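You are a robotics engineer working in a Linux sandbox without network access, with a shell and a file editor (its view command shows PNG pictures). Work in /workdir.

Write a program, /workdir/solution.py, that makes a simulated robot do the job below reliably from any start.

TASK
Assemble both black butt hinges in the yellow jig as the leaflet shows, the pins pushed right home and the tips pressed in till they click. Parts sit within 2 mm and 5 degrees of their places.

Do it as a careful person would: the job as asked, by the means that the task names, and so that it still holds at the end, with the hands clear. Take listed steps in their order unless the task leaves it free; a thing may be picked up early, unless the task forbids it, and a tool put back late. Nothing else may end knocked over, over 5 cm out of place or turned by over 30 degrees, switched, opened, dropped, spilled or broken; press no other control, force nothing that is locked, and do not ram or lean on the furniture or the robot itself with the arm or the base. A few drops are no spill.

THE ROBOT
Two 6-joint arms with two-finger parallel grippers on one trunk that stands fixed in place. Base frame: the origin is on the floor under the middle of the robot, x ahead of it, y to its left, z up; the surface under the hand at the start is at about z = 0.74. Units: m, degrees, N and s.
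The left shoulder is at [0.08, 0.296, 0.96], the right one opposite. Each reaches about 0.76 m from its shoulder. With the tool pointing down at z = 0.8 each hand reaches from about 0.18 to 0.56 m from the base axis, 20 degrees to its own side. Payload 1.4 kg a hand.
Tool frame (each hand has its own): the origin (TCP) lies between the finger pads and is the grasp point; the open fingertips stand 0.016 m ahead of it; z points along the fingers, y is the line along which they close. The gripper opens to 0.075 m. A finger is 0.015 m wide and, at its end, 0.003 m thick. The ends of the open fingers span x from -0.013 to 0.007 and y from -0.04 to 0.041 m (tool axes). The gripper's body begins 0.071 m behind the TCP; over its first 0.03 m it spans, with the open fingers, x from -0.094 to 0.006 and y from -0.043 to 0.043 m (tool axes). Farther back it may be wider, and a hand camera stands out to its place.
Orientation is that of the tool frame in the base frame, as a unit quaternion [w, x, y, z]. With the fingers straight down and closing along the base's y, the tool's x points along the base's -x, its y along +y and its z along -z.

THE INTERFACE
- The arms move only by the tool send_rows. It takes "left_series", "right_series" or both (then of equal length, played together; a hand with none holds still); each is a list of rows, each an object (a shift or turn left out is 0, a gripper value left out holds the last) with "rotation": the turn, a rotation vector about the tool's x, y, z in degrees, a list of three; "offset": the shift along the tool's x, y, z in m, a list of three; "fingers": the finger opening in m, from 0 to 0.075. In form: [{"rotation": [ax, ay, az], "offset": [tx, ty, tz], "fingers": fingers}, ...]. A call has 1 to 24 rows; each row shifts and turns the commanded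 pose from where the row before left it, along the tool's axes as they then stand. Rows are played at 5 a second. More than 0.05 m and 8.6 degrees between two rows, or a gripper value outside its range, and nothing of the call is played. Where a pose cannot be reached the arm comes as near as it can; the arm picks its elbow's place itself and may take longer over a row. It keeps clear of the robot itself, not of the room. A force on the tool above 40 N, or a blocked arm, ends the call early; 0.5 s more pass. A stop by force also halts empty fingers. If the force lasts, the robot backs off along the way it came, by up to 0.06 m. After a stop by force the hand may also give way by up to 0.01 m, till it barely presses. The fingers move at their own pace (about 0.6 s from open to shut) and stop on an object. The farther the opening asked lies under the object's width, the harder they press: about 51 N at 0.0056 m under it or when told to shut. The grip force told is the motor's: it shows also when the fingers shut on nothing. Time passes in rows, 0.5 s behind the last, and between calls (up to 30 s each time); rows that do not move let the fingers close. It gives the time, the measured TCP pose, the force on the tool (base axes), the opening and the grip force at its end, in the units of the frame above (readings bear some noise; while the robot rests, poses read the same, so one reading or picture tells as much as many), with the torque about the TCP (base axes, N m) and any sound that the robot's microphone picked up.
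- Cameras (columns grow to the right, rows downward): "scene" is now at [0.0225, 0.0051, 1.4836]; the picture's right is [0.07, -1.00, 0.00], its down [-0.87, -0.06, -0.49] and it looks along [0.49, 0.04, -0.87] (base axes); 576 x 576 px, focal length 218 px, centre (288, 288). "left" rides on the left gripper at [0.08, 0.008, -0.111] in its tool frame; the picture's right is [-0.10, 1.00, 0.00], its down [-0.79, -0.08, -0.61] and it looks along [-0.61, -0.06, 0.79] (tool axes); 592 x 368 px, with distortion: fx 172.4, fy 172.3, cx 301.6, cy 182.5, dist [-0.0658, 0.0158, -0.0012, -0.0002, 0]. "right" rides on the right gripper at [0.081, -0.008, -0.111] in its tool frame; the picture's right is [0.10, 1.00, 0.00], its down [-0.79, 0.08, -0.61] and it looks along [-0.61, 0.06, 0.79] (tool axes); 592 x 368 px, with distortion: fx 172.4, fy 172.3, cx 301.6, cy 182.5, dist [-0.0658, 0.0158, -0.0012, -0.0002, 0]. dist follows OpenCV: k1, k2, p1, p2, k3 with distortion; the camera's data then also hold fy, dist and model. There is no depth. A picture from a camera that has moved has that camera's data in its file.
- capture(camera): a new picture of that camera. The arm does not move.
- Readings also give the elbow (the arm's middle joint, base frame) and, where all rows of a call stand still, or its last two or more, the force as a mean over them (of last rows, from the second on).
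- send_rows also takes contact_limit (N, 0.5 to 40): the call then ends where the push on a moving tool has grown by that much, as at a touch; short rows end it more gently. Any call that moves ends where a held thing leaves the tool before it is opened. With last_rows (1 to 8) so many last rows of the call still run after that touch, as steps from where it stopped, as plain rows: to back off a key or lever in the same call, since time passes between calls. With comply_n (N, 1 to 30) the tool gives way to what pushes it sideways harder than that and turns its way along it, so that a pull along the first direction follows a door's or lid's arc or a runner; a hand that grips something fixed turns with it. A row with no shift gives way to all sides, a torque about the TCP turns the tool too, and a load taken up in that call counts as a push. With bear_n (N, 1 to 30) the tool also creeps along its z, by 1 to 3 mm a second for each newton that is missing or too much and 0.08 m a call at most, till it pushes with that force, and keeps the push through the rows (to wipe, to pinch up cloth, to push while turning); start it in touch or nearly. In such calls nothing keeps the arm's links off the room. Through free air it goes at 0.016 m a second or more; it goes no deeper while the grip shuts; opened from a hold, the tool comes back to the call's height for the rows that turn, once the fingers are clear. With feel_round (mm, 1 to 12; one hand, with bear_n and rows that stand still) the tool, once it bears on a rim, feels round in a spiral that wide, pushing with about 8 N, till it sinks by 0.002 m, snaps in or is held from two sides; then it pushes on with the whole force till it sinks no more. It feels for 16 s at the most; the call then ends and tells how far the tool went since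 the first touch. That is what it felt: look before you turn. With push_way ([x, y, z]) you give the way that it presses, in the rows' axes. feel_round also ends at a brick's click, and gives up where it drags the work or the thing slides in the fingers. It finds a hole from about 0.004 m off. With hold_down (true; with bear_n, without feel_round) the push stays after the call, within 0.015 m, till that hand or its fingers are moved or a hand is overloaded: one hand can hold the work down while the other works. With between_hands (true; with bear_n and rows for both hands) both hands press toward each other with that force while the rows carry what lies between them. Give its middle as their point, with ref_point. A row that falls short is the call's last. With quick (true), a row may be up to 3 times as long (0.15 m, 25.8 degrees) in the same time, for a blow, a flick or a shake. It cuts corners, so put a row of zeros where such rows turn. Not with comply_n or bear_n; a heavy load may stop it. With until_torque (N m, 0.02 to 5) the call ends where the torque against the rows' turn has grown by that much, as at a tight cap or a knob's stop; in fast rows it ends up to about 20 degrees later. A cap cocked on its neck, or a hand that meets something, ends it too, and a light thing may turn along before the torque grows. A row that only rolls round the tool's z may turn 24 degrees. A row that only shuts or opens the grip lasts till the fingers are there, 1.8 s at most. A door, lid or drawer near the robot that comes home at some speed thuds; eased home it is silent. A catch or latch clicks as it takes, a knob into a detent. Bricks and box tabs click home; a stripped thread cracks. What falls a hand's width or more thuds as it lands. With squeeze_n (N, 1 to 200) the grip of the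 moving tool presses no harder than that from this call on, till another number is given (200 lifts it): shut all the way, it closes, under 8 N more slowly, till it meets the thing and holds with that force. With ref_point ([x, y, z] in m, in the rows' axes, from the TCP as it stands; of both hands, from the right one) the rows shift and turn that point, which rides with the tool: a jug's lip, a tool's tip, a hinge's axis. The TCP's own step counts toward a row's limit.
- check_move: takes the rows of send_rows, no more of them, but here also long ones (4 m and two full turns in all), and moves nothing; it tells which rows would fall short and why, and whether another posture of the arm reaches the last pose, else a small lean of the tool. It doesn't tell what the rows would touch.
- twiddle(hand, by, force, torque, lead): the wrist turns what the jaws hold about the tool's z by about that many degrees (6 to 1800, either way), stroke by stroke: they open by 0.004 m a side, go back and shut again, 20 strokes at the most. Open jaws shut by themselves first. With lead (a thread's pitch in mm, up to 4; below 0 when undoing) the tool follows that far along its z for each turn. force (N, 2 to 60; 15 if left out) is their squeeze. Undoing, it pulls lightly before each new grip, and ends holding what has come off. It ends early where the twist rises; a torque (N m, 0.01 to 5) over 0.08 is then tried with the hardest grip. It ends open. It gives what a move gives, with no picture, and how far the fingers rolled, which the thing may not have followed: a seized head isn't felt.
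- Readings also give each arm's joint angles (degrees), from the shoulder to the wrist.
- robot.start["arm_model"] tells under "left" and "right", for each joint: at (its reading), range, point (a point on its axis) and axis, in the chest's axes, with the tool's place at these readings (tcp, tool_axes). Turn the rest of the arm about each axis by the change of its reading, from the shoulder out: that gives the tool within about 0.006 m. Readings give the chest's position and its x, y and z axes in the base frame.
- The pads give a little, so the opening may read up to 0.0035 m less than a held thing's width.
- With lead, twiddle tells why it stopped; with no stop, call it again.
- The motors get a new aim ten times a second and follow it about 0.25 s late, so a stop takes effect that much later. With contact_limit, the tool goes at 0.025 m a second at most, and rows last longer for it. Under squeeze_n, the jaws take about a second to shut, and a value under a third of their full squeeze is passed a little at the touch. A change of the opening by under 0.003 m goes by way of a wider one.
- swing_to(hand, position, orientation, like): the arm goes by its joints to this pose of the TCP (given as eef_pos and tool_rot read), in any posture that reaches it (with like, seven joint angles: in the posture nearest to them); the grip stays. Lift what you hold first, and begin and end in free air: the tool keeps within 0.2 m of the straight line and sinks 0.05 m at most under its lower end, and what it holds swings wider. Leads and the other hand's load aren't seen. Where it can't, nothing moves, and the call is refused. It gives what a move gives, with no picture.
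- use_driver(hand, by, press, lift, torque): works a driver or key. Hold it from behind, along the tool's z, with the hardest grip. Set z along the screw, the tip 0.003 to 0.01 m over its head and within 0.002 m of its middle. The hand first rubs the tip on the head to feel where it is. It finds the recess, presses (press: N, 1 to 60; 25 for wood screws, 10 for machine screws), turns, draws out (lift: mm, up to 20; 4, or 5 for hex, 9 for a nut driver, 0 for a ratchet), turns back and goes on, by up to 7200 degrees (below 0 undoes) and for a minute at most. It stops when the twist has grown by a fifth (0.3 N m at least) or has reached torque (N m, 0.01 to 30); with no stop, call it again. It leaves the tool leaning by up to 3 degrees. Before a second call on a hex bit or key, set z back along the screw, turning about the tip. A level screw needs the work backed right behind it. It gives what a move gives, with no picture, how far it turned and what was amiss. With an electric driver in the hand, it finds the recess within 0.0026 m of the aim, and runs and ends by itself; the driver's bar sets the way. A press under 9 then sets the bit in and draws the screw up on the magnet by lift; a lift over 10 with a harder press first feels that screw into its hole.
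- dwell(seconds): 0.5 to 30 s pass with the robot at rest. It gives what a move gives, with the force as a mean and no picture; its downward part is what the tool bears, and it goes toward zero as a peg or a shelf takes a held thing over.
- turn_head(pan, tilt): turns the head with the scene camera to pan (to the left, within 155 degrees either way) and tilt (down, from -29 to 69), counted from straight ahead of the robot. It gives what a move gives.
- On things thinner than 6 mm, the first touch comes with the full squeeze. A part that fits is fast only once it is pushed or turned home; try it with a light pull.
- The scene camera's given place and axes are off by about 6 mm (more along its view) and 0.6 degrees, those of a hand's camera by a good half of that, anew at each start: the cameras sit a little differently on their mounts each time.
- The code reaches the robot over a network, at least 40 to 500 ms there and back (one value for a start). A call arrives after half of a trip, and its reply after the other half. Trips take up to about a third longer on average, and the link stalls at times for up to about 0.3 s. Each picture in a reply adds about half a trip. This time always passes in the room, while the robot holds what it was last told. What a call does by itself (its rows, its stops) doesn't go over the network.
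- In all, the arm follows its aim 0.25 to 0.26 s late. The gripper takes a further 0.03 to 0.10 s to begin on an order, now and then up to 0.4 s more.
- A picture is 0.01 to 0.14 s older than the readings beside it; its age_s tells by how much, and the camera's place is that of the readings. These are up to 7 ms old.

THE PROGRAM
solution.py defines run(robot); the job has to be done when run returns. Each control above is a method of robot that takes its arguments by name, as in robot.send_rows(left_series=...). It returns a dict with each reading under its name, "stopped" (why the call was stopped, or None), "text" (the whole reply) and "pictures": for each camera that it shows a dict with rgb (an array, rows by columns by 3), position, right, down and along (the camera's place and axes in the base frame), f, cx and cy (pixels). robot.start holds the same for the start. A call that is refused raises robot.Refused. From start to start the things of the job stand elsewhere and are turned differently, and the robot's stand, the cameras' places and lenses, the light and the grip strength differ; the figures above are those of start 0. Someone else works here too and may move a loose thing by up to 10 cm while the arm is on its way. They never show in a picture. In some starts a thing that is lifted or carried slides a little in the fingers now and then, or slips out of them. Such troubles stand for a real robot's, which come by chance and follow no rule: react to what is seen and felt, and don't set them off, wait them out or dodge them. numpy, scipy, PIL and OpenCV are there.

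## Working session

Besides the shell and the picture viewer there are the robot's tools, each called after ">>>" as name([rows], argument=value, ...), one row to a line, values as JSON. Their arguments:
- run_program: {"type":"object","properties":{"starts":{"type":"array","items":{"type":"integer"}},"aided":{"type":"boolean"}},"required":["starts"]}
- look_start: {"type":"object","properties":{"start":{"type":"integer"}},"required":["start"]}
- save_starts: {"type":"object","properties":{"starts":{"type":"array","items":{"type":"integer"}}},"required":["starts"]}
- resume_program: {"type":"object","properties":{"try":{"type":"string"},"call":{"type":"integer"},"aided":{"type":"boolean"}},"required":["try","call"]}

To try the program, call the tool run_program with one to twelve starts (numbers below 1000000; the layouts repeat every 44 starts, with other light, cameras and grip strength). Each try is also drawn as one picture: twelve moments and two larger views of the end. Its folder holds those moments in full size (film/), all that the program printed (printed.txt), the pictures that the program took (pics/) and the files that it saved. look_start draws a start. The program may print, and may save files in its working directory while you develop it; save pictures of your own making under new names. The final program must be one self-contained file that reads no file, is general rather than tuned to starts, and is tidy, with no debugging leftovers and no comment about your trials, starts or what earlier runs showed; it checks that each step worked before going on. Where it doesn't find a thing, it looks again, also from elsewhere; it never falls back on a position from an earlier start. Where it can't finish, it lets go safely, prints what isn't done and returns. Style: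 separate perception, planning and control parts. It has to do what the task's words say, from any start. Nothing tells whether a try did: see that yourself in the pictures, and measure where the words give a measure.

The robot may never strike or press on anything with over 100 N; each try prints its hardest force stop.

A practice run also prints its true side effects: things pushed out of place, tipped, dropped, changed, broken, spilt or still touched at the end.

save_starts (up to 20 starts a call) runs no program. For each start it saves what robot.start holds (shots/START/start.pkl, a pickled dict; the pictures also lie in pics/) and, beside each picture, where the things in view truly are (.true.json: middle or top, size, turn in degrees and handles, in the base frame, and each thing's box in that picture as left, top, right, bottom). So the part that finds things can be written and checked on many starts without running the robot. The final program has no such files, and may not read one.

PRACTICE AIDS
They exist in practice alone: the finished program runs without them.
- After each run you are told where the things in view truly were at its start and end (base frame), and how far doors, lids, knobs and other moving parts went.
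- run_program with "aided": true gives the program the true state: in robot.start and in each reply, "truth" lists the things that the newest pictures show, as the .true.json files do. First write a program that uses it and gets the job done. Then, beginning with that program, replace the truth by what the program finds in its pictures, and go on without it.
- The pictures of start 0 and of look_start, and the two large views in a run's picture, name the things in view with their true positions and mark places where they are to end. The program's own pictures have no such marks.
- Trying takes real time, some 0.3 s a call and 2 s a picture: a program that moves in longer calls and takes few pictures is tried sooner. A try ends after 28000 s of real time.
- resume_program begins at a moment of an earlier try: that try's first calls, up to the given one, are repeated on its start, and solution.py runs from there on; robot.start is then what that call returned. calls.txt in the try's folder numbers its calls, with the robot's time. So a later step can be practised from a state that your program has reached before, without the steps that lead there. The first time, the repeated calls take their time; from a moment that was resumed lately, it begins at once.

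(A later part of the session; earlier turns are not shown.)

```bash
cd /workdir; ls; ls dev src runs | head -120; wc -l src/*
```

```text
dev
pics
runs
shots
solution.py
src
start0
dev:
allfit.pkl
build.py
calls.py
fing.pkl
fingfit.py
fingfit2.py
fric.py
fric2.py
full.py
geo.py
grid.py
harness.py
heads.py
kin.py
lib.py
logm.py
mont.py
nt.sh
old
refit.py
relook.py
show.py
stack.py
stats.py
sub.py
t_check.py
t_first.py
t_fix.py
t_gap.py
t_holes.py
t_holes2.py
t_reach.py
t_survey.py
t_view.py
x1.py
x2.py
x3.py
x4.py
x5.py
x6.py
x7.py
x8.py

runs:
002_start1
005_start0
006_start0
007_start34
008_start0
009_start13
010_start0
011_start0
012_start0
013_start0
014_start0
015_start0
016_start0
017_start0
017_start1
018_start0
018_start1
019_start0
020_start0
020_start17
020_start39
021_start25
022_start17
022_start25
023_start25

src:
a_base.py
b_shapes.py
c_vision.py
d_fit.py
e_plan.py
f_control.py
g_job.py
   90 src/a_base.py
  246 src/b_shapes.py
  169 src/c_vision.py
  356 src/d_fit.py
  235 src/e_plan.py
  171 src/f_control.py
  543 src/g_job.py
 1810 total
```

```bash
cd /workdir; cat src/a_base.py src/b_shapes.py
```

```text
"""Assembles two butt hinges in their jig: for each nest two leaves, then the pin, then the tip.

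The parts of this file, in order:
  geometry    rigid motions, and the shapes of the jig, the holders, the parts and the hand
  perception  the shapes are searched for in the pictures, and their edges fitted to them
  planning    the arm's kinematics and errors, and the choice of grips and viewpoints
  control     the moves of one arm
  the job     the steps of the leaflet, each with its check
"""
import copy
import itertools

import cv2
import numpy as np
from scipy.linalg import eigvalsh
from scipy.ndimage import zoom
from scipy.optimize import linprog
from scipy.spatial import ConvexHull
from scipy.spatial.transform import Rotation

MM = 0.001
DEG = np.pi / 180
X, Y, Z = np.eye(3)


class Trouble(Exception):
    """A step did not go as planned."""


class Blocked(Trouble):
    """The arm stopped because it could not follow its command."""


# ======================================================================================
# Geometry: rigid motions (4 x 4 matrices; a twist is a shift followed by a rotation vector)
# ======================================================================================

def unit(v):
    v = np.asarray(v, float)
    return v / np.maximum(np.linalg.norm(v, axis=-1, keepdims=True), 1e-12)


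def rot(vector):
    return cv2.Rodrigues(np.asarray(vector, float))[0]


def rot_vector(matrix):
    return Rotation.from_matrix(matrix).as_rotvec()


def pose(position=(0, 0, 0), axes=None):
    out = np.eye(4)
    out[:3, 3] = position
    if axes is not None:
        out[:3, :3] = axes
    return out


def inverse(a):
    return pose(-a[:3, :3].T @ a[:3, 3], a[:3, :3].T)


def apply(a, points):
    return np.asarray(points, float) @ a[:3, :3].T + a[:3, 3]


def shifted(a, shift):
    return pose(a[:3, 3] + shift, a[:3, :3])


def twisted(a, twist):
    """The pose shifted, and turned about its own origin, along the outer axes."""
    return pose(a[:3, 3] + twist[:3], rot(twist[3:]) @ a[:3, :3])


def turned_about(a, point, vector):
    return pose(point, rot(vector)) @ shifted(a, -np.asarray(point))


def twist_between(a, b):
    return np.r_[b[:3, 3] - a[:3, 3], rot_vector(b[:3, :3] @ a[:3, :3].T)]


def heading(a):
    return np.arctan2(a[1, 0], a[0, 0])


def spread(shifts, turns, axes=np.eye(3)):
    """Root of a twist's covariance, from its deviations in mm and degrees along the given axes."""
    return np.kron(np.eye(2), axes) * np.r_[np.ones(3) * shifts * MM, np.ones(3) * turns * DEG]


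# ======================================================================================
# Geometry: the shapes, made of convex pieces (sizes in mm; a hinge's axis runs along y)
# ======================================================================================

TABLE_Z = 0.74
TABLE, YELLOW, SHADED, MIRRORED, STEEL, BLACK, WOOD, BRASS, HIDDEN = range(9)

KNUCKLE_RADIUS = 6.5 * MM
KNUCKLE_PITCH = 20.25 * MM
HINGE_HALF_LENGTH = 50 * MM
PLATE_THICKNESS = 3 * MM
HEAD_LENGTH = 16.5 * MM
PIN_LENGTH = 92 * MM
STEM_LENGTH = 6.5 * MM
NESTS = np.array([(55, 0, 30.5), (-65, 0, 30.5)]) * MM      # hinge axes in the jig, far nest first

# A finger's outline as its camera sees it, in tool axes; y counts outward from the gap.
FINGER_OUTLINE = np.array([(-36.9, 1.25, -20), (-6.3, -0.25, 13.85), (5.15, 0.15, 15.8), (5.9, 2.75, 16),
                           (6.15, 7.6, -11.7), (6.55, 22.35, -48)]) * MM


class Solid:
    """A convex piece of a body, in one paint."""

    def __init__(self, corners, paint):
        self.corners, self.paint = np.asarray(corners, float) * MM, paint
        hull = ConvexHull(self.corners)
        keys = np.round(hull.equations * [1, 1, 1, 10], 4) + 0.0
        _, first, face = np.unique(keys, axis=0, return_index=True, return_inverse=True)
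        face = face.ravel()
        self.planes, self.volume = hull.equations[first], hull.volume
        edges = np.array([(*np.delete(hull.simplices[i], k), face[i], face[j])
                          for i, around in enumerate(hull.neighbors) for k, j in enumerate(around)
                          if face[i] < face[j]])
        self.ends, self.faces = edges[:, :2], edges[:, 2:]
        self.centre = (self.corners.min(0) + self.corners.max(0)) / 2
        self.radius = np.linalg.norm(self.corners - self.centre, axis=1).max()

    def hit(self, eyes, rays):
        """Which rays meet the solid, how far from their eyes, and the normals of the faces met."""
        to_centre = self.centre - eyes
        along = np.sum(rays * to_centre, axis=1)
        near = np.flatnonzero((np.sum(to_centre ** 2, axis=1) - along ** 2 < self.radius ** 2)
                              & (along > -self.radius))
        slope = rays[near] @ self.planes[:, :3].T
        slope[slope == 0] = 1e-12
        reach = -self.heights(eyes[near] if len(eyes) > 1 else eyes) / slope
        enter = np.where(slope < 0, reach, 0)
        met = enter.max(axis=1) < np.where(slope > 0, reach, np.inf).min(axis=1)
        return near[met], enter[met].max(axis=1), self.planes[enter[met].argmax(axis=1), :3]

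    def heights(self, points):
        """How far the points lie outside each face."""
        return points @ self.planes[:, :3].T + self.planes[:, 3]


class Body:
    """A rigid thing and where it is thought to be."""

    def __init__(self, name, shape, place):
        self.name, self.shape, self.pose = name, shape, place

    def at(self, place):
        return Body(self.name, self.shape, place)

    def corners(self):
        return apply(self.pose, np.concatenate([solid.corners for solid in self.shape]))

    def centre(self):
        """The centre of mass."""
        return apply(self.pose, np.average([solid.centre for solid in self.shape], axis=0,
                                           weights=[solid.volume for solid in self.shape]))

    def distances(self, points):
        """About how far the points lie from the body; below zero inside it."""
        own = apply(inverse(self.pose), points)
        return np.min([solid.heights(own).max(axis=1) for solid in self.shape], axis=0)


def cast(eyes, rays, bodies):
    """Depth, paint and normal of what each ray meets first; the table lies behind all."""
    eyes = np.atleast_2d(eyes)
    depth = np.where(rays[:, 2] < 0, (TABLE_Z - eyes[:, 2]) / np.minimum(rays[:, 2], -1e-9), np.inf)
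    paint, normals = np.full(len(rays), TABLE), np.tile(Z, (len(rays), 1))
    for body in bodies:
        own_eyes, own_rays = apply(inverse(body.pose), eyes), rays @ body.pose[:3, :3]
        for solid in body.shape:
            met, reach, faces = solid.hit(own_eyes, own_rays)
            front = reach < depth[met]
            met = met[front]
            depth[met], paint[met], normals[met] = reach[front], solid.paint, faces[front] @ body.pose[:3, :3].T
    return depth, paint, normals


def render(eye, rays, bodies):
    """Depth and look along each ray: upright yellow faces lie in shade, and steel mirrors the yellow."""
    depth, paint, normals = cast(eye, rays, bodies)
    paint[(paint == YELLOW) & (normals[:, 2] < 0.5)] = SHADED
    steel = np.flatnonzero((paint == STEEL) & (normals[:, 2] < 0.9))
    if len(steel):
        rays, normals = rays[steel], normals[steel]
        bounced = rays - 2 * normals * np.sum(rays * normals, axis=1, keepdims=True)
        beyond = cast(eye + rays * depth[steel, None] + 0.01 * MM * normals, bounced, bodies)[1]
        paint[steel[beyond == YELLOW]] = MIRRORED
    return depth, paint


def box(xs, ys, zs, paint):
    return Solid(list(itertools.product(xs, ys, zs)), paint)


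def round_piece(profile, paint):
    """A piece turned about y, from (y, radius) pairs."""
    angles = (np.arange(20) + 0.5) * np.pi / 10
    return Solid([(1.006 * r * np.cos(a), y, 1.006 * r * np.sin(a)) for y, r in profile for a in angles], paint)


def bolt(x, y, radius, zs, sides):
    angles = np.arange(sides) * 2 * np.pi / sides
    return Solid([(x + radius * np.cos(a), y + radius * np.sin(a), z) for z in zs for a in angles], BLACK)


def board(half_x, half_y):
    """The wooden foot of a holder, screwed down at two corners."""
    return [box((-half_x, half_x), (-half_y, half_y), (0, 7.45), WOOD),
            *(bolt(s * (half_x - 7.5), -s * (half_y - 7.6), 4.4, (7.45, 8.45), 12) for s in (-1, 1))]


def slab(middle, half, zs):
    """A yellow block with bevelled top edges."""
    return Solid([(*(middle + corner * (np.array(half) - inset)), z)
                  for corner in np.array([(1, 1), (1, -1), (-1, 1), (-1, -1)])
                  for inset, z in ((0, zs[0]), (0, zs[1] - 0.6), (0.6, zs[1]))], YELLOW)


def jig_shape():
    def wall(foot, top, flare):
        return [(0, foot), (0, top - 4.3), (flare, top), (7.3, top), (7.3, foot)]

    shape = [slab((0, 0), (119.9, 85.85), (1.6, 8))]
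    shape += [bolt(x, y, 6.2, (8, 13), 6) for x in (-108.6, 108.6) for y in (-74.8, 74.8)]
    for middle, side in itertools.product((60.1, -59.9), (-1, 1)):
        shape.append(slab((middle, side * 33.7), (48.85, 16.2), (8, 24)))
        for end, inner in ((1, 16), (-1, 26.2)):
            shape.append(Solid([(middle + end * (41.7 + out), side * y, z)
                                for out, z in wall(24, 31, 2.35) for y in (18.9, 49.5)], STEEL))
            shape.append(Solid([(middle + end * x, side * (50.75 + out), z)
                                for out, z in wall(8, 32.15, 2.7) for x in (inner, 49)], STEEL))
    return shape


def tray_shape():
    return board(84.7, 134.5) + [box((-71.5, 66), (middle + side * 18.8, middle + side * 44.2), (7.45, 18), WOOD)
                                 for middle in (-67, 67) for side in (-1, 1)]


def pin_rack_shape():
    return board(44.7, 65.7) + [box((x - 4, x + 4), (y - 4, y + 4), (7.45, 21.3), WOOD)
                                for x in (-24, 24) for y in (-30, 38)]


def tip_rack_shape():
    return board(21.6, 54.7) + [box((-4, 4), (y - 7, y + 7), (7.45, 17), WOOD) for y in (-28, 28)]


def leaf_shape(width, knuckles):
    """The plate, which runs to x = width, then the knuckles, then the webs that join them."""
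    inner, spans = np.copysign(7.8, width), [(20.3 * k - 9.35, 20.3 * k + 9.35) for k in knuckles]
    return [box((inner, width), (-50, 50), (-6.5, -3.35), BLACK),
            *(round_piece([(y, 6.15) for y in span], BLACK) for span in spans),
            *(box((0, inner), span, (-6.5, -3.35), BLACK) for span in spans)]


def button_shape(way, length, taper):
    """A pin or a tip: its origin is at the shoulder, and its shank runs the given way along y."""
    return [round_piece([(0, 6.4), (-way * 12.4, 6.4), (-way * 15, 5.2), (-way * 16.2, 2.6)], BRASS),
            round_piece([(0, 2.8), (way * (length - taper), 2.8), (way * length, 1.3)], BRASS)]


def hand_shape(gap, margin=0.0):
    """The fingers and the gripper's body, grown by a margin."""
    def section(z, back, inner, outer, side):
        return [(x, side * (gap / 2 / MM + y), z) for x in (back - 1.4 * margin, 6.1 + margin)
                for y in (inner - margin, outer + margin)]

    levels = [(16 + margin, -4.4, 0, 2.8), (-11.7, -29.4, 0.9, 7.6), (-66, -78, 2.5, 30)]
    fingers = [Solid(section(*low, side) + section(*high, side), HIDDEN)
               for side in (-1, 1) for low, high in zip(levels, levels[1:])]
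    return fingers + [box((-100, 12), (-60, 60), (-200, -56), HIDDEN)]


JIG, TRAY, PIN_RACK, TIP_RACK = "jig", "leaf tray", "pin rack", "tip rack"
LEAF3, LEAF2, PIN, TIP = "three-knuckle leaf", "two-knuckle leaf", "pin", "tip"
SHADE = "shade under the knuckles"
SHAPES = {JIG: jig_shape(), TRAY: tray_shape(), PIN_RACK: pin_rack_shape(), TIP_RACK: tip_rack_shape(),
          LEAF3: leaf_shape(46.2, (-2, 0, 2)), LEAF2: leaf_shape(-35.65, (-1, 1)),
          PIN: button_shape(1, 91.7, 5), TIP: button_shape(-1, 6, 2.3),
          SHADE: [box((-9, 9), (-50, 50), (-6.6, -6.3), HIDDEN)]}
LEAVES = (LEAF3, LEAF2)

# The screw holes of a leaf, the two next to its knuckles first.
SCREW_HOLES = {name: np.array([(inner, 13.1, -4.3), (inner, -13.1, -4.3), (outer, 39.1, -4.3), (outer, -39.1, -4.3)]) * MM
               for name, inner, outer in ((LEAF3, 30.2, 37.1), (LEAF2, -19.8, -26.5))}

# Each kind of part has a holder, with two slots.
HOLDERS = {LEAF3: TRAY, LEAF2: TRAY, PIN: PIN_RACK, TIP: TIP_RACK}
SLOTS = {LEAF3: [(21.8, -67, 24.5), (21.8, 67, 24.5)], LEAF2: [(-25.5, -67, 24.5), (-25.5, 67, 24.5)],
         PIN: [(-24, -40, 24.3), (24, -40, 24.3)], TIP: [(0, -35, 23.3), (0, 21, 23.3)]}

# The space behind the jig, where the leaflet leans back; the hands keep out of it.
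LEAFLET_SPACE = [Solid([(x, y, z) for z in (0, 270) for x in (125 + 0.3 * z, 450) for y in (-350, 350)], HIDDEN)]


def body_of(name, place):
    return Body(name, SHAPES[name], place)


def underside(name):
    """Points on which a part can rest, in its own axes."""
    corners = np.concatenate([solid.corners for solid in SHAPES[name]])
    low, high = corners.min(axis=0) + 0.3 * MM, corners.max(axis=0) - 0.3 * MM
    xs = np.linspace(low[0], high[0], 12) if name in LEAVES else [0]
    below = np.array([(x, y, -0.02) for x in xs for y in np.linspace(low[1], high[1], 30)])
    depth = cast(below, np.tile(Z, (len(below), 1)), [body_of(name, pose())])[0]
    return (below + depth[:, None].clip(0, 1) * Z)[depth < 1]


UNDERSIDES = {name: underside(name) for name in HOLDERS}


def rested(name, place, scene):
    """The part at that spot, lowered and tilted till it rests on what lies under it."""
    body = body_of(name, place)
    roll = 0.25 if name in LEAVES else 0
    for _ in range(4):
        points, centre = apply(body.pose, UNDERSIDES[name]), body.centre()
        gaps = cast(points + 0.1 * Z, np.tile(-Z, (len(points), 1)), scene)[0] - 0.1
        axes = unit(body.pose[:3, :2].T * [1, 1, 0])
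        rises = np.column_stack([np.ones(len(points)), *(np.cross(axis, points - centre)[:, 2] for axis in axes)])
        move = linprog([1, 0, 0], -rises, gaps, bounds=[(None, None), (-0.25, 0.25), (-roll, roll)]).x
        body.pose = shifted(turned_about(body.pose, centre, move[1:] @ axes), move[0] * Z)
        if np.abs(move[1:]).max() < 0.5 * DEG:
            break
    return body
```

```bash
cd /workdir; cat src/c_vision.py src/d_fit.py
```

```text
# ======================================================================================
# Perception: pictures, and the edges of the known shapes in them
# ======================================================================================

# Lightness and warmth of each paint, against the table's.
PAINT_LOOK = np.array([(0, 0), (0.03, 0.66), (-0.07, 0.73), (-0.02, 0.48), (0.04, 0.02), (-0.15, -0.03), (0, 0.33),
                       (0.06, 0.6), (0, 0)])
YELLOWNESS = (0.5, 0.5, -1)     # weights of red, green and blue


class Picture:
    """A picture with its lens; pose is the camera's place, first as read and then as fitted."""

    def __init__(self, shot):
        self.focal = np.array([shot["f"], shot.get("fy", shot["f"])], float)
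        self.centre = np.array([shot["cx"], shot["cy"]], float) - 0.5
        self.dist = np.array(shot.get("dist", np.zeros(5)), float)
        axes = Rotation.from_matrix(np.column_stack([shot["right"], shot["down"], shot["along"]])).as_matrix()
        self.pose = pose(shot["position"], axes)
        self.rgb = balance(np.asarray(shot["rgb"], np.float32))
        self.size = np.array(self.rgb.shape[1::-1])
        self.look = appearance(cv2.GaussianBlur(self.rgb, (0, 0), 0.6))

    def project(self, points):
        local = (points - self.pose[:3, 3]) @ self.pose[:3, :3]
        flat = np.clip(local[..., :2] / np.maximum(local[..., 2:], 1e-3), -3, 3)
        x, y = flat[..., 0], flat[..., 1]
        k1, k2, p1, p2, k3 = self.dist
        r2 = x * x + y * y
        radial = 1 + r2 * (k1 + r2 * (k2 + r2 * k3))
        bent = np.stack([x * radial + 2 * p1 * x * y + p2 * (r2 + 2 * x * x),
                         y * radial + 2 * p2 * x * y + p1 * (r2 + 2 * y * y)], -1)
        return bent * self.focal + self.centre

    def rays(self, pixels):
        flat = (np.asarray(pixels, float).reshape(-1, 1, 2) - self.centre) / self.focal
        if len(flat):
            flat = cv2.undistortPointsIter(flat, np.eye(3), self.dist, None, None, (cv2.TERM_CRITERIA_COUNT, 12, 0))
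        return unit(np.c_[flat[:, 0], np.ones(len(flat))]) @ self.pose[:3, :3].T

    def on_level(self, pixels, height):
        rays, eye = self.rays(pixels), self.pose[:3, 3]
        return eye + rays * ((height - eye[2]) / np.minimum(rays[:, 2], -1e-3))[:, None]

    def shows(self, pixels, margin=3):
        return np.all((pixels > margin) & (pixels < self.size - 1 - margin), axis=-1)


def balance(rgb):
    """Takes out the colour cast; most of what the cameras see is grey."""
    pixels = rgb[::4, ::4].reshape(-1, 3)
    pixels = pixels[(pixels.min(axis=1) > 35) & (pixels.max(axis=1) < 235)]
    tints = pixels / pixels.mean(axis=1, keepdims=True)
    grey = tints[np.abs(tints - 1).max(axis=1, initial=0) < 0.2]
    return rgb / np.median(grey, axis=0) if len(grey) > 50 else rgb


def appearance(rgb):
    """Lightness and warmth (yellow against blue) of each pixel; warmth hardly changes in shadow."""
    warm = (0.65 * rgb[..., 0] + 0.35 * rgb[..., 1]) + 8
    return np.stack([0.25 * np.log(warm), 1 - (rgb[..., 2] + 8) / warm], -1).astype(np.float32)


def sample(image, pixels):
    pixels = pixels.astype(np.float32)
    return cv2.remap(image, pixels[..., 0], pixels[..., 1], cv2.INTER_CUBIC, borderMode=cv2.BORDER_REPLICATE)


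def profiles(image, pixels, across, offsets):
    """The image along a short line across each edge point, smoothed a little along the edge."""
    spots = pixels[:, None] + across[:, None] * offsets[:, None]
    along = (across[:, ::-1] * [1, -1])[:, None]
    return sum(sample(image, spots + k * along) for k in (-1, 0, 1)) / 3


def edge_offsets(rgb, pixels, across):
    """How far across from each point the colour is halfway between the edge's two sides."""
    offsets = np.arange(-2.5, 2.6, 0.25)
    colours = profiles(rgb, pixels, across, offsets)
    colours = colours - 0.6 * colours.mean(axis=2, keepdims=True)
    change = unit(colours[:, -4] - colours[:, 3])
    middles = offsets[1:] - 0.125
    slope = np.maximum(np.einsum("nkc,nc->nk", np.diff(colours, axis=1), change), 0)
    slope = slope ** 2 * np.exp(-0.5 * (middles / 2.0) ** 2) + 1e-9
    return slope @ middles / slope.sum(axis=1)


def edge_slopes(picture, points, across, pivot):
    """Pixels that edge points move across their edges, for a twist about a pivot."""
    pixels = picture.project(points)
    by_shift = np.stack([np.sum((picture.project(points + 1e-5 * axis) - pixels) * across, axis=1)
                         for axis in np.eye(3)], 1) / 1e-5
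    return np.c_[by_shift, np.cross(points - pivot, by_shift)]


class Outline:
    """Points on those edges of a body where the picture should change from one paint to another."""

    def __init__(self, picture, body, scene, spacing=3.0):
        eye = picture.pose[:3, 3]
        own_eye = apply(inverse(body.pose), eye)
        segments = []
        for solid in body.shape:
            front = (solid.heights(own_eye) > 0)[solid.faces]
            shown = front.any(axis=1) if solid.paint in (YELLOW, STEEL) else front[:, 0] != front[:, 1]
            segments.append(solid.corners[solid.ends[shown]])
        segments = np.concatenate(segments)
        ends = picture.project(apply(body.pose, segments))
        length = np.minimum(np.linalg.norm(ends[:, 1] - ends[:, 0], axis=1), 600)
        count = np.maximum(np.round(length / spacing), 1).astype(int)
        which = np.repeat(np.arange(len(count)), count)
        share = (np.arange(len(which)) - np.repeat(np.cumsum(count) - count, count) + 0.5) / count[which]
        run = segments[which, 1] - segments[which, 0]
        points = segments[which, 0] + share[:, None] * run
        placed = apply(body.pose, points)
        pixels = picture.project(placed)
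        along = unit(picture.project(apply(body.pose, points + 1e-4 * unit(run))) - pixels)
        across = along[:, ::-1] * [1, -1]
        keep = np.flatnonzero(picture.shows(pixels) & ((placed - eye) @ picture.pose[:3, 2] > 0.02))

        sides = pixels[keep, None] + across[keep, None] * np.array([-1.5, -0.3, 0.3, 1.5])[:, None]
        depth, paint = render(eye, picture.rays(sides), scene)
        depth, paint = depth.reshape(-1, 4), paint.reshape(-1, 4)
        step = PAINT_LOOK[paint[:, 2]] - PAINT_LOOK[paint[:, 1]]
        good = ((depth[:, 1:3].max(axis=1) > np.linalg.norm(placed[keep] - eye, axis=1) - 2.5 * MM)
                & (paint[:, 0] == paint[:, 1]) & (paint[:, 2] == paint[:, 3])
                & (np.linalg.norm(step, axis=1) > 0.05) & np.all(paint != HIDDEN, axis=1))
        keep = keep[good]
        self.body, self.points, self.across = body, points[keep], across[keep]
        self.step, self.paints = step[good], paint[good, 1:3]
        self.weight = np.minimum(length / count / spacing, 1)[which][keep]

    def pixels(self, picture):
        return picture.project(apply(self.body.pose, self.points))

    def response(self, picture, reach):
        """How well the picture steps in the expected way, at half pixels across each edge point."""
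        offsets = np.arange(-reach - 1, reach + 1.1, 0.5)
        look = profiles(picture.look, self.pixels(picture), self.across, offsets)
        slope = np.einsum("nkc,nc->nk", look[:, 4:] - look[:, :-4], self.step)
        return offsets[2:-2], slope / np.sum(self.step ** 2, axis=1, keepdims=True)

    def match(self, picture, reach):
        """Finds the edge next to each point; sets where it lies and how clear it is."""
        self.found = self.pixels(picture)
        self.clear = np.zeros(len(self.points))
        if not len(self.points):
            return
        offsets, response = self.response(picture, reach)
        middle = response[:, 1:-1]
        peaks = np.where((middle >= response[:, :-2]) & (middle > response[:, 2:]), middle, 0)
        best = np.argmax(np.minimum(peaks, 0.6) * np.exp(-0.5 * (offsets[1:-1] / reach) ** 2), axis=1)
        self.clear = np.clip((peaks[np.arange(len(best)), best] - 0.08) / 0.25, 0, 1)
        found = self.found + self.across * offsets[1:-1][best, None]
        self.found = found + self.across * edge_offsets(picture.rgb, found, self.across)[:, None]

    def misses(self, picture):
        return np.sum((self.found - self.pixels(picture)) * self.across, axis=1)

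    def gradient(self, picture, pivot):
        return edge_slopes(picture, apply(self.body.pose, self.points), self.across, pivot)

    def support(self, picture):
        """The share of the outline that the picture confirms, for the direction in which it is least."""
        good = self.clear * (np.abs(self.misses(picture)) < 1.0)
        weighted = self.across.T * self.weight
        return eigvalsh((weighted * good) @ self.across + 0.4 * np.eye(2), weighted @ self.across + np.eye(2))[0]


# ======================================================================================
# Perception: fitting the camera's pose and the parts' poses to a picture
# ======================================================================================

class Unknown:
    """A body whose pose a fit may change, by a twist about a pivot with a known spread."""

    def __init__(self, body, root, pivot=None, held=False):
        self.body, self.root, self.held = body, root, held
        self.mean = body.pose
        self.pivot = body.pose[:3, 3] if pivot is None else pivot
        self.steps = np.zeros(6)

    def motion(self):
        twist = self.root @ self.steps
        return shifted(turned_about(pose(), self.pivot, twist[3:]), twist[:3])


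def lying(body, shift=1.5, turn=1.5):
    """A thing at rest that may have moved by about so many mm and degrees; a tilted one may also sink or rock."""
    if body.pose[2, 2] > np.cos(1 * DEG):
        return Unknown(body, spread(np.array([shift, shift, 0.05]), np.array([0.03, 0.03, turn])))
    return Unknown(body, spread(np.array([shift, shift, 0.6 * shift]),
                                np.array([turn, turn if body.name in LEAVES else 0.01, turn]), body.pose[:3, :3]),
                   body.centre())


def in_hand(part, tool, doubt):
    """A held part may have slid and swivelled between the pads."""
    across, along = tool[:3, 1], part.pose[:3, 1]
    axes = np.column_stack([across, along, np.cross(across, along)])
    pivot = part.pose[:3, 3] + along * ((apply(tool, (0, 0, 12 * MM)) - part.pose[:3, 3]) @ along)
    turns = {PIN: (0.3, 0.01, 0.5), TIP: (1.0, 0.01, 0.5)}.get(part.name, (2.0 * doubt, 2.0 * doubt, 0.5))
    return Unknown(part, spread(np.array([0.3, 1.2 * doubt, 1.2 * doubt]), np.array(turns), axes), pivot, held=True)


class View:
    """One picture, with the hand (or head) that took it."""

    def __init__(self, picture, carrier, mount, scene, unknowns):
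        self.picture, self.carrier, self.mount = picture, carrier, mount
        self.scene = scene + [carrier.body]
        self.unknowns, self.outlines = unknowns, {}
        self.covariance = carrier.root @ carrier.root.T
        self.update()

    def update(self):
        carried = self.carrier.motion()
        self.carrier.body.pose = carried @ self.carrier.mean
        self.picture.pose = self.carrier.body.pose @ self.mount
        for unknown in self.unknowns:
            unknown.body.pose = (carried if unknown.held else pose()) @ unknown.motion() @ unknown.mean

    def slopes(self, outline, unknown):
        """Pixels that the outline moves across itself for each step of an unknown."""
        pivot = apply(unknown.body.pose @ inverse(unknown.mean), unknown.pivot)
        slopes = outline.gradient(self.picture, pivot) @ unknown.root
        return -slopes if unknown is self.carrier else slopes

    def search(self, unknown, bodies):
        """Tries many poses of an unknown, so that the fit begins at the right edges."""
        outlines = [Outline(self.picture, body, self.scene, 4.0) for body in bodies]
        outlines = [outline for outline in outlines if len(outline.points)]
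        if not outlines:
            return
        slopes = np.concatenate([self.slopes(outline, unknown) for outline in outlines])
        blur = np.percentile(np.linalg.norm(slopes, axis=1), 80)
        if blur < 0.8:
            return
        reach = int(min(4 * blur + 2, 45))
        response = np.concatenate([np.clip(outline.response(self.picture, reach)[1], 0, 0.5) * outline.weight[:, None]
                                   for outline in outlines]).astype(np.float32)
        random = np.random.default_rng(len(slopes))
        mean, scatter = np.zeros(6), 1.5 * np.eye(6)
        for width in np.geomspace(np.clip(0.6 * blur, 1.2, 6), 1.2, 5):
            smooth = np.pad(cv2.GaussianBlur(response, (0, 0), sigmaX=width, sigmaY=0.01), ((0, 0), (1, 1)))
            trials = random.multivariate_normal(mean, scatter, 1500)
            cells = np.clip((2 * (trials @ slopes.T + reach) + 1.5).astype(int), 0, smooth.shape[1] - 1)
            scores = (smooth[np.arange(len(slopes)), cells].sum(axis=1)
                      - 0.1 * np.sum((trials + unknown.steps) ** 2, axis=1))
            best = trials[np.argsort(-scores)[:50]]
            mean, scatter = best.mean(axis=0), 1.5 * np.cov(best.T)
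        unknown.steps = unknown.steps + best[0]
        self.update()

    def refine(self, bodies, reaches):
        """Least squares on the edges of the bodies, for the camera and all unknowns together."""
        unknowns = [self.carrier] + self.unknowns
        for reach in reaches:
            self.outlines = {body: Outline(self.picture, body, self.scene) for body in bodies}
            for outline in self.outlines.values():
                outline.match(self.picture, reach)
            for _ in range(3):
                normal = np.eye(6 * len(unknowns))
                pull = -np.concatenate([unknown.steps for unknown in unknowns])
                for body, outline in self.outlines.items():
                    own = [unknown for unknown in unknowns if unknown.body is body]
                    moving = own if own and own[0].held else own + [self.carrier]
                    rows = np.hstack([self.slopes(outline, unknown) if unknown in moving
                                      else np.zeros((len(outline.points), 6)) for unknown in unknowns])
                    misses = outline.misses(self.picture)
                    weights = outline.weight * outline.clear / ((0.3 * reach) ** 2 + misses ** 2)
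                    normal += rows.T @ (rows * weights[:, None])
                    pull += rows.T @ (weights * misses)
                for unknown, step in zip(unknowns, np.linalg.solve(normal, pull).reshape(-1, 6)):
                    unknown.steps = unknown.steps + step
                self.update()
            self.covariance = self.carrier.root @ np.linalg.inv(normal)[:6, :6] @ self.carrier.root.T

    def register(self, bodies):
        """Finds the camera's pose from bodies whose poses are known; tells how well the picture agrees."""
        self.search(self.carrier, bodies)
        self.refine(bodies, (4, 3, 2))
        sizes = [self.size(body) for body in bodies]
        return np.average([self.support(body) for body in bodies], weights=sizes) if sum(sizes) > 20 else 1

    def fit(self, anchors=()):
        """Finds the unknowns, and refines the camera's pose on the anchors."""
        for unknown in self.unknowns:
            self.search(unknown, [unknown.body])
        self.refine([*anchors, *(unknown.body for unknown in self.unknowns)], (3, 2, 2))
        return self

    def with_part(self, body, shift, turn):
        """The view, its camera taken as known, with one more body fitted into it."""
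        steady = Unknown(self.carrier.body, np.zeros((6, 6)))
        return View(self.picture, steady, self.mount, self.scene[:-1] + [body], [lying(body, shift, turn)]).fit()

    def support(self, body):
        return self.outlines[body].support(self.picture)

    def size(self, body):
        """How much of the body's outline the picture should show."""
        return self.outlines[body].weight.sum()


def with_point_seen(picture, pin, across):
    """A held pin's pose, swivelled about its head till its point lies where the shank ends in the picture."""
    head, across = apply(pin.pose, -HEAD_LENGTH / 2 * Y), across * np.sign(across @ pin.pose[:3, 0])
    poses = [turned_about(pin.pose, head, angle * across) for angle in np.arange(-8, 8.1, 0.25) * DEG]
    ends = np.array([apply(place, PIN_LENGTH * Y) + 1.2 * MM * Z for place in poses])
    if ends[0, 2] > ends[-1, 2]:
        poses, ends = poses[::-1], ends[::-1]
    look = sample(picture.look, picture.project(ends)[None])[0] * [2, 1]
    change = np.linalg.norm(look[4:] - look[:-4], axis=1)
    peaks = np.flatnonzero((change[:-1] > 0.12) & (change[:-1] >= change[1:]))
    return poses[peaks[0] + 2] if len(peaks) else pin.pose


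def hole_offsets(picture, leaf):
    """How far from their places the jig's yellow shows through a leaf's screw holes; infinite where it does not."""
    steps = np.arange(-4.5, 4.6, 0.25) * MM
    patch = np.stack(np.broadcast_arrays(steps[:, None], steps, 0), -1)
    offsets = []
    for hole in SCREW_HOLES[leaf.name]:
        yellow = sample(picture.rgb, picture.project(apply(leaf.pose, hole + patch))) @ YELLOWNESS
        yellow = cv2.GaussianBlur(yellow - np.median(yellow), (0, 0), 2)
        peak = yellow.max()
        offsets.append(patch[yellow > 0.5 * peak].mean(axis=0) if peak > 3 + 3 * np.median(np.abs(yellow))
                       else np.full(3, np.inf))
    return np.array(offsets)


def head_gap(picture, seat, outward):
    """How far from its seat a head begins: there the hinge's top turns from black to brass."""
    toward = unit(np.cross(np.cross(outward, picture.pose[:3, 3] - seat), outward))
    ring = np.array([rot(angle * outward) @ toward for angle in np.linspace(-40, 40, 11) * DEG]) * KNUCKLE_RADIUS
    along = np.arange(-30, 25, 0.25) * MM
    colours = sample(picture.rgb, picture.project(seat + along[:, None, None] * outward + ring)).mean(axis=1)
    warm = np.convolve(appearance(colours)[:, 1] > 0.3, np.ones(20), "valid")[10:] == 20
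    if not warm.any():
        raise Trouble("the hinge's end is not to be seen")
    around = slice(np.argmax(warm), np.argmax(warm) + 21)
    yellow = np.maximum.accumulate(colours[around] @ YELLOWNESS)
    return np.interp((yellow[0] + yellow[-1]) / 2, yellow, along[around])


def calibrate(mount, shots):
    """Where a camera truly sits on its hand, from the fingers' outline in (picture, gap) pairs."""
    shares = np.concatenate([k + (np.arange(count) + 0.5) / count for k, count in enumerate((16, 3, 2, 8, 12))])

    def outline(gap, ahead=0.0):
        one = np.stack([np.interp(shares + ahead, np.arange(6), column) for column in FINGER_OUTLINE.T], 1)
        return np.r_[one + gap / 2 * Y, (one + gap / 2 * Y) * [1, -1, 1]]

    shifts = np.array(list(itertools.product(np.arange(-12, 12.1, 1.2), repeat=3))) * MM
    scores = -0.05 * np.sum((shifts / (4 * MM)) ** 2, axis=1)
    for picture, gap in shots:
        picture.pose = mount
        light = np.log(picture.rgb + 10)
        edges = np.linalg.norm(np.dstack([cv2.Sobel(light, -1, *way) / 8 for way in ((1, 0), (0, 1))]), axis=2)
        edges = cv2.GaussianBlur(np.minimum(edges, 0.1), (0, 0), 0.8)
        scores = scores + sample(edges, picture.project(outline(gap) - shifts[:, None])).sum(axis=1)

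    root = spread(3.5, 0.35)
    steps = np.linalg.solve(root, np.r_[shifts[np.argmax(scores)], 0, 0, 0])
    confirmed = []
    for reach in (3, 2, 2, 1.5, 1.5):
        normal, pull, confirmed = np.eye(6), -steps, []
        for picture, gap in shots:
            picture.pose = twisted(mount, root @ steps)
            points = outline(gap)
            pixels = picture.project(points)
            across = unit(picture.project(outline(gap, 0.01)) - pixels)[:, ::-1] * [1, -1]
            offsets = np.arange(-reach - 0.75, reach + 0.8, 0.25)
            light = np.log(np.maximum(profiles(picture.rgb, pixels, across, offsets), 0) + 10)
            contrast, offsets = np.linalg.norm(light[:, 6:] - light[:, :-6], axis=2), offsets[3:-3]
            best = np.argmax(np.minimum(contrast, 0.3 + 0.05 * contrast) * np.exp(-0.5 * (offsets / reach) ** 2), axis=1)
            misses = offsets[best] + edge_offsets(picture.rgb, pixels + across * offsets[best, None], across)
            clear = np.clip((contrast[np.arange(len(best)), best] - 0.08) / 0.2, 0, 1)
            rows = -edge_slopes(picture, points, across, picture.pose[:3, 3]) @ root
            weights = clear / ((0.25 * reach) ** 2 + misses ** 2)
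            normal += rows.T @ (rows * weights[:, None])
            pull = pull + rows.T @ (weights * misses)
            confirmed.append(clear * (np.abs(misses) < 0.6))
        steps = steps + np.linalg.solve(normal, pull)
    if np.max(confirmed, axis=0).mean() < 0.6:
        raise Trouble("a hand camera does not show its fingers clearly")
    return twisted(mount, root @ steps)


# ======================================================================================
# Perception: searching a picture for a kind of thing
# ======================================================================================

def ramp(value, low, high):
    return np.clip((value - low) / (high - low), 0, 1)


def evidence(picture, paint):
    """For each pixel, how much it looks like the paint."""
    light, warmth = picture.look[..., 0], picture.look[..., 1]
    if paint == WOOD:
        return ramp(warmth, 0.1, 0.22) * ramp(warmth, 0.6, 0.5)
    if paint == BLACK:
        around = cv2.morphologyEx(cv2.medianBlur(light, 5), cv2.MORPH_CLOSE, np.ones((91, 91), np.uint8))
        return ramp(around - light, 0.03, 0.1) * ramp(warmth, 0.2, 0.08)
    return ramp(warmth, 0.42, 0.55)


def top_view(shape, turn, cell, size):
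    image = np.zeros((size, size), np.uint8)
    for solid in shape:
        corners = (solid.corners @ rot(turn * Z).T)[:, :2] / cell + size // 2
        cv2.fillConvexPoly(image, cv2.convexHull(np.round(16 * corners[:, ::-1]).astype(np.int32)), 255, cv2.LINE_AA, 4)
    return image.astype(np.float32) / 255


def likely_places(picture, field, shape, level, middle, span, turns, cell, count):
    """Poses at which the shape, seen from above, covers the most evidence and has the least around it."""
    steps = np.arange(-span, span, cell)
    grid = np.stack(np.broadcast_arrays(middle[0] + steps[:, None], middle[1] + steps, level), -1)
    pixels = picture.project(grid)
    flat = sample(field.astype(np.float32), pixels) * picture.shows(pixels, 0)
    extent = np.abs(np.concatenate([solid.corners for solid in shape])[:, :2]).max(axis=0)
    size = 2 * int(np.linalg.norm(extent) / cell) + 11
    scores = []
    for turn in turns:
        inside = top_view(shape, turn, cell, size)
        ring = cv2.dilate(inside, np.ones((7, 7), np.uint8)) - inside
        scores.append(cv2.filter2D(flat, -1, inside / inside.sum() - 0.7 * ring / ring.sum(),
                                   borderType=cv2.BORDER_CONSTANT))
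    scores, best_turn = np.max(scores, axis=0), np.argmax(scores, axis=0)
    places = []
    for _ in range(count):
        at = np.unravel_index(np.argmax(scores), scores.shape)
        if scores[at] < 0.2:
            break
        places.append(pose(grid[at], rot(turns[best_turn[at]] * Z)))
        scores[np.linalg.norm(grid - grid[at], axis=-1) < 12 * MM] = 0
    return places


def find_fixtures(picture):
    """The jig and the three holders, from a picture of the head camera."""
    fixtures = {}
    head = Unknown(Body("head", [], picture.pose), np.zeros((6, 6)))
    rows, columns = np.indices(picture.rgb.shape[:2])
    ground = picture.on_level(np.c_[columns.ravel(), rows.ravel()], TABLE_Z + 7 * MM)
    free = np.ones(rows.shape, bool)
    for name, paint in ((JIG, YELLOW), (TRAY, WOOD), (PIN_RACK, WOOD), (TIP_RACK, WOOD)):
        found = []
        for place in likely_places(picture, evidence(picture, paint) * free, SHAPES[name][:1], TABLE_Z + 10 * MM,
                                   (0.4, 0.0), 0.7, np.arange(-30, 31, 5) * DEG, 4 * MM, 3):
            body = body_of(name, shifted(place, -10 * MM * Z))
            view = View(picture, head, pose(), [*fixtures.values(), body], [lying(body, 6, 3)]).fit()
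            found.append((view.support(body), body))
        support, body = max(found, key=lambda pair: pair[0], default=(0, None))
        if support < 0.4:
            raise Trouble(f"the {name} is not to be seen")
        fixtures[name] = body
        free &= (body.distances(ground) > 25 * MM).reshape(free.shape)
    return fixtures


def resting_choices(picture, guess, scene):
    """The ways in which a part can rest so that the picture shows it where the guess lies."""
    seen, choices = picture.project(guess.centre()), []
    for level in TABLE_Z + np.array([22, 5, 13, 30, 38]) * MM:
        body = rested(guess.name, shifted(guess.pose, picture.on_level(seen, level)[0] - guess.centre()), scene)
        if abs(body.centre()[2] - level) < 6 * MM:
            body.pose = shifted(body.pose, picture.on_level(seen, body.centre()[2])[0] - body.centre())
            if all(np.abs(body.corners() - other.corners()).max() > 3 * MM for other in choices):
                choices.append(body)
    return choices


class PartSearch:
    """Looks for loose parts of one paint in a view whose camera is registered."""

    def __init__(self, view, paint):
        self.view, self.picture, self.scene = view, view.picture, view.scene[:-1]
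        rows, columns = np.mgrid[1:self.picture.size[1]:3, 1:self.picture.size[0]:3]
        paints = cast(self.picture.pose[:3, 3], self.picture.rays(np.c_[columns.ravel(), rows.ravel()]), view.scene)[1]
        alike = np.isin(paints, (HIDDEN, BLACK) if paint == BLACK else (HIDDEN, YELLOW, BRASS)).reshape(rows.shape)
        alike = cv2.resize(alike.astype(np.uint8), tuple(self.picture.size), interpolation=cv2.INTER_NEAREST)
        self.open = cv2.dilate(alike, np.ones((3, 3), np.uint8)) == 0
        self.field = evidence(self.picture, paint) * self.open

    def silhouette(self, body):
        mask = np.zeros(self.field.shape, np.uint8)
        for solid in body.shape:
            pixels = self.picture.project(apply(body.pose, solid.corners))
            cv2.fillConvexPoly(mask, cv2.convexHull(np.round(16 * pixels).astype(np.int32)), 1, cv2.LINE_8, 4)
        return mask > 0

    def merit(self, body, shift, turn):
        """Fits a part into the view; tells how much its edges and its area speak for it, or against it."""
        trial = self.view.with_part(body, shift, turn * (3 if body.name == TIP else 1))
        area = self.silhouette(body) & self.open
        return trial.size(body) * (trial.support(body) + self.field[area].sum() / max(area.sum(), 1) - 1)

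    def candidates(self, names, middle, expected):
        """The (merit, part) pairs that may explain the picture; the expected parts are favoured."""
        found = [(1.5 * self.merit(body, 2, 1.5), body) for body in expected]
        for name in names:
            for place in likely_places(self.picture, self.field, SHAPES[name], TABLE_Z + 20 * MM, middle, 0.22,
                                       np.arange(0, 360, 6) * DEG, 2 * MM, 6):
                for body in resting_choices(self.picture, body_of(name, place), self.scene):
                    found.append((self.merit(body, 3.5, 4), body))
                    body = rested(name, body.pose, self.scene)
                    found.append((self.merit(body, 1.5, 2), body))
        return [(merit, body) for merit, body in found if merit > 0]

    def best(self, candidates):
        """The best of the candidates, without those that would cover the same pixels."""
        parts, taken = [], np.zeros(self.field.shape, bool)
        for merit, body in sorted(candidates, key=lambda pair: -pair[0]):
            area = self.silhouette(body)
            if merit > (12 if body.name in LEAVES else 1) and taken[area].mean() < 0.25:
                parts.append(body)
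                taken |= area
        return parts
```

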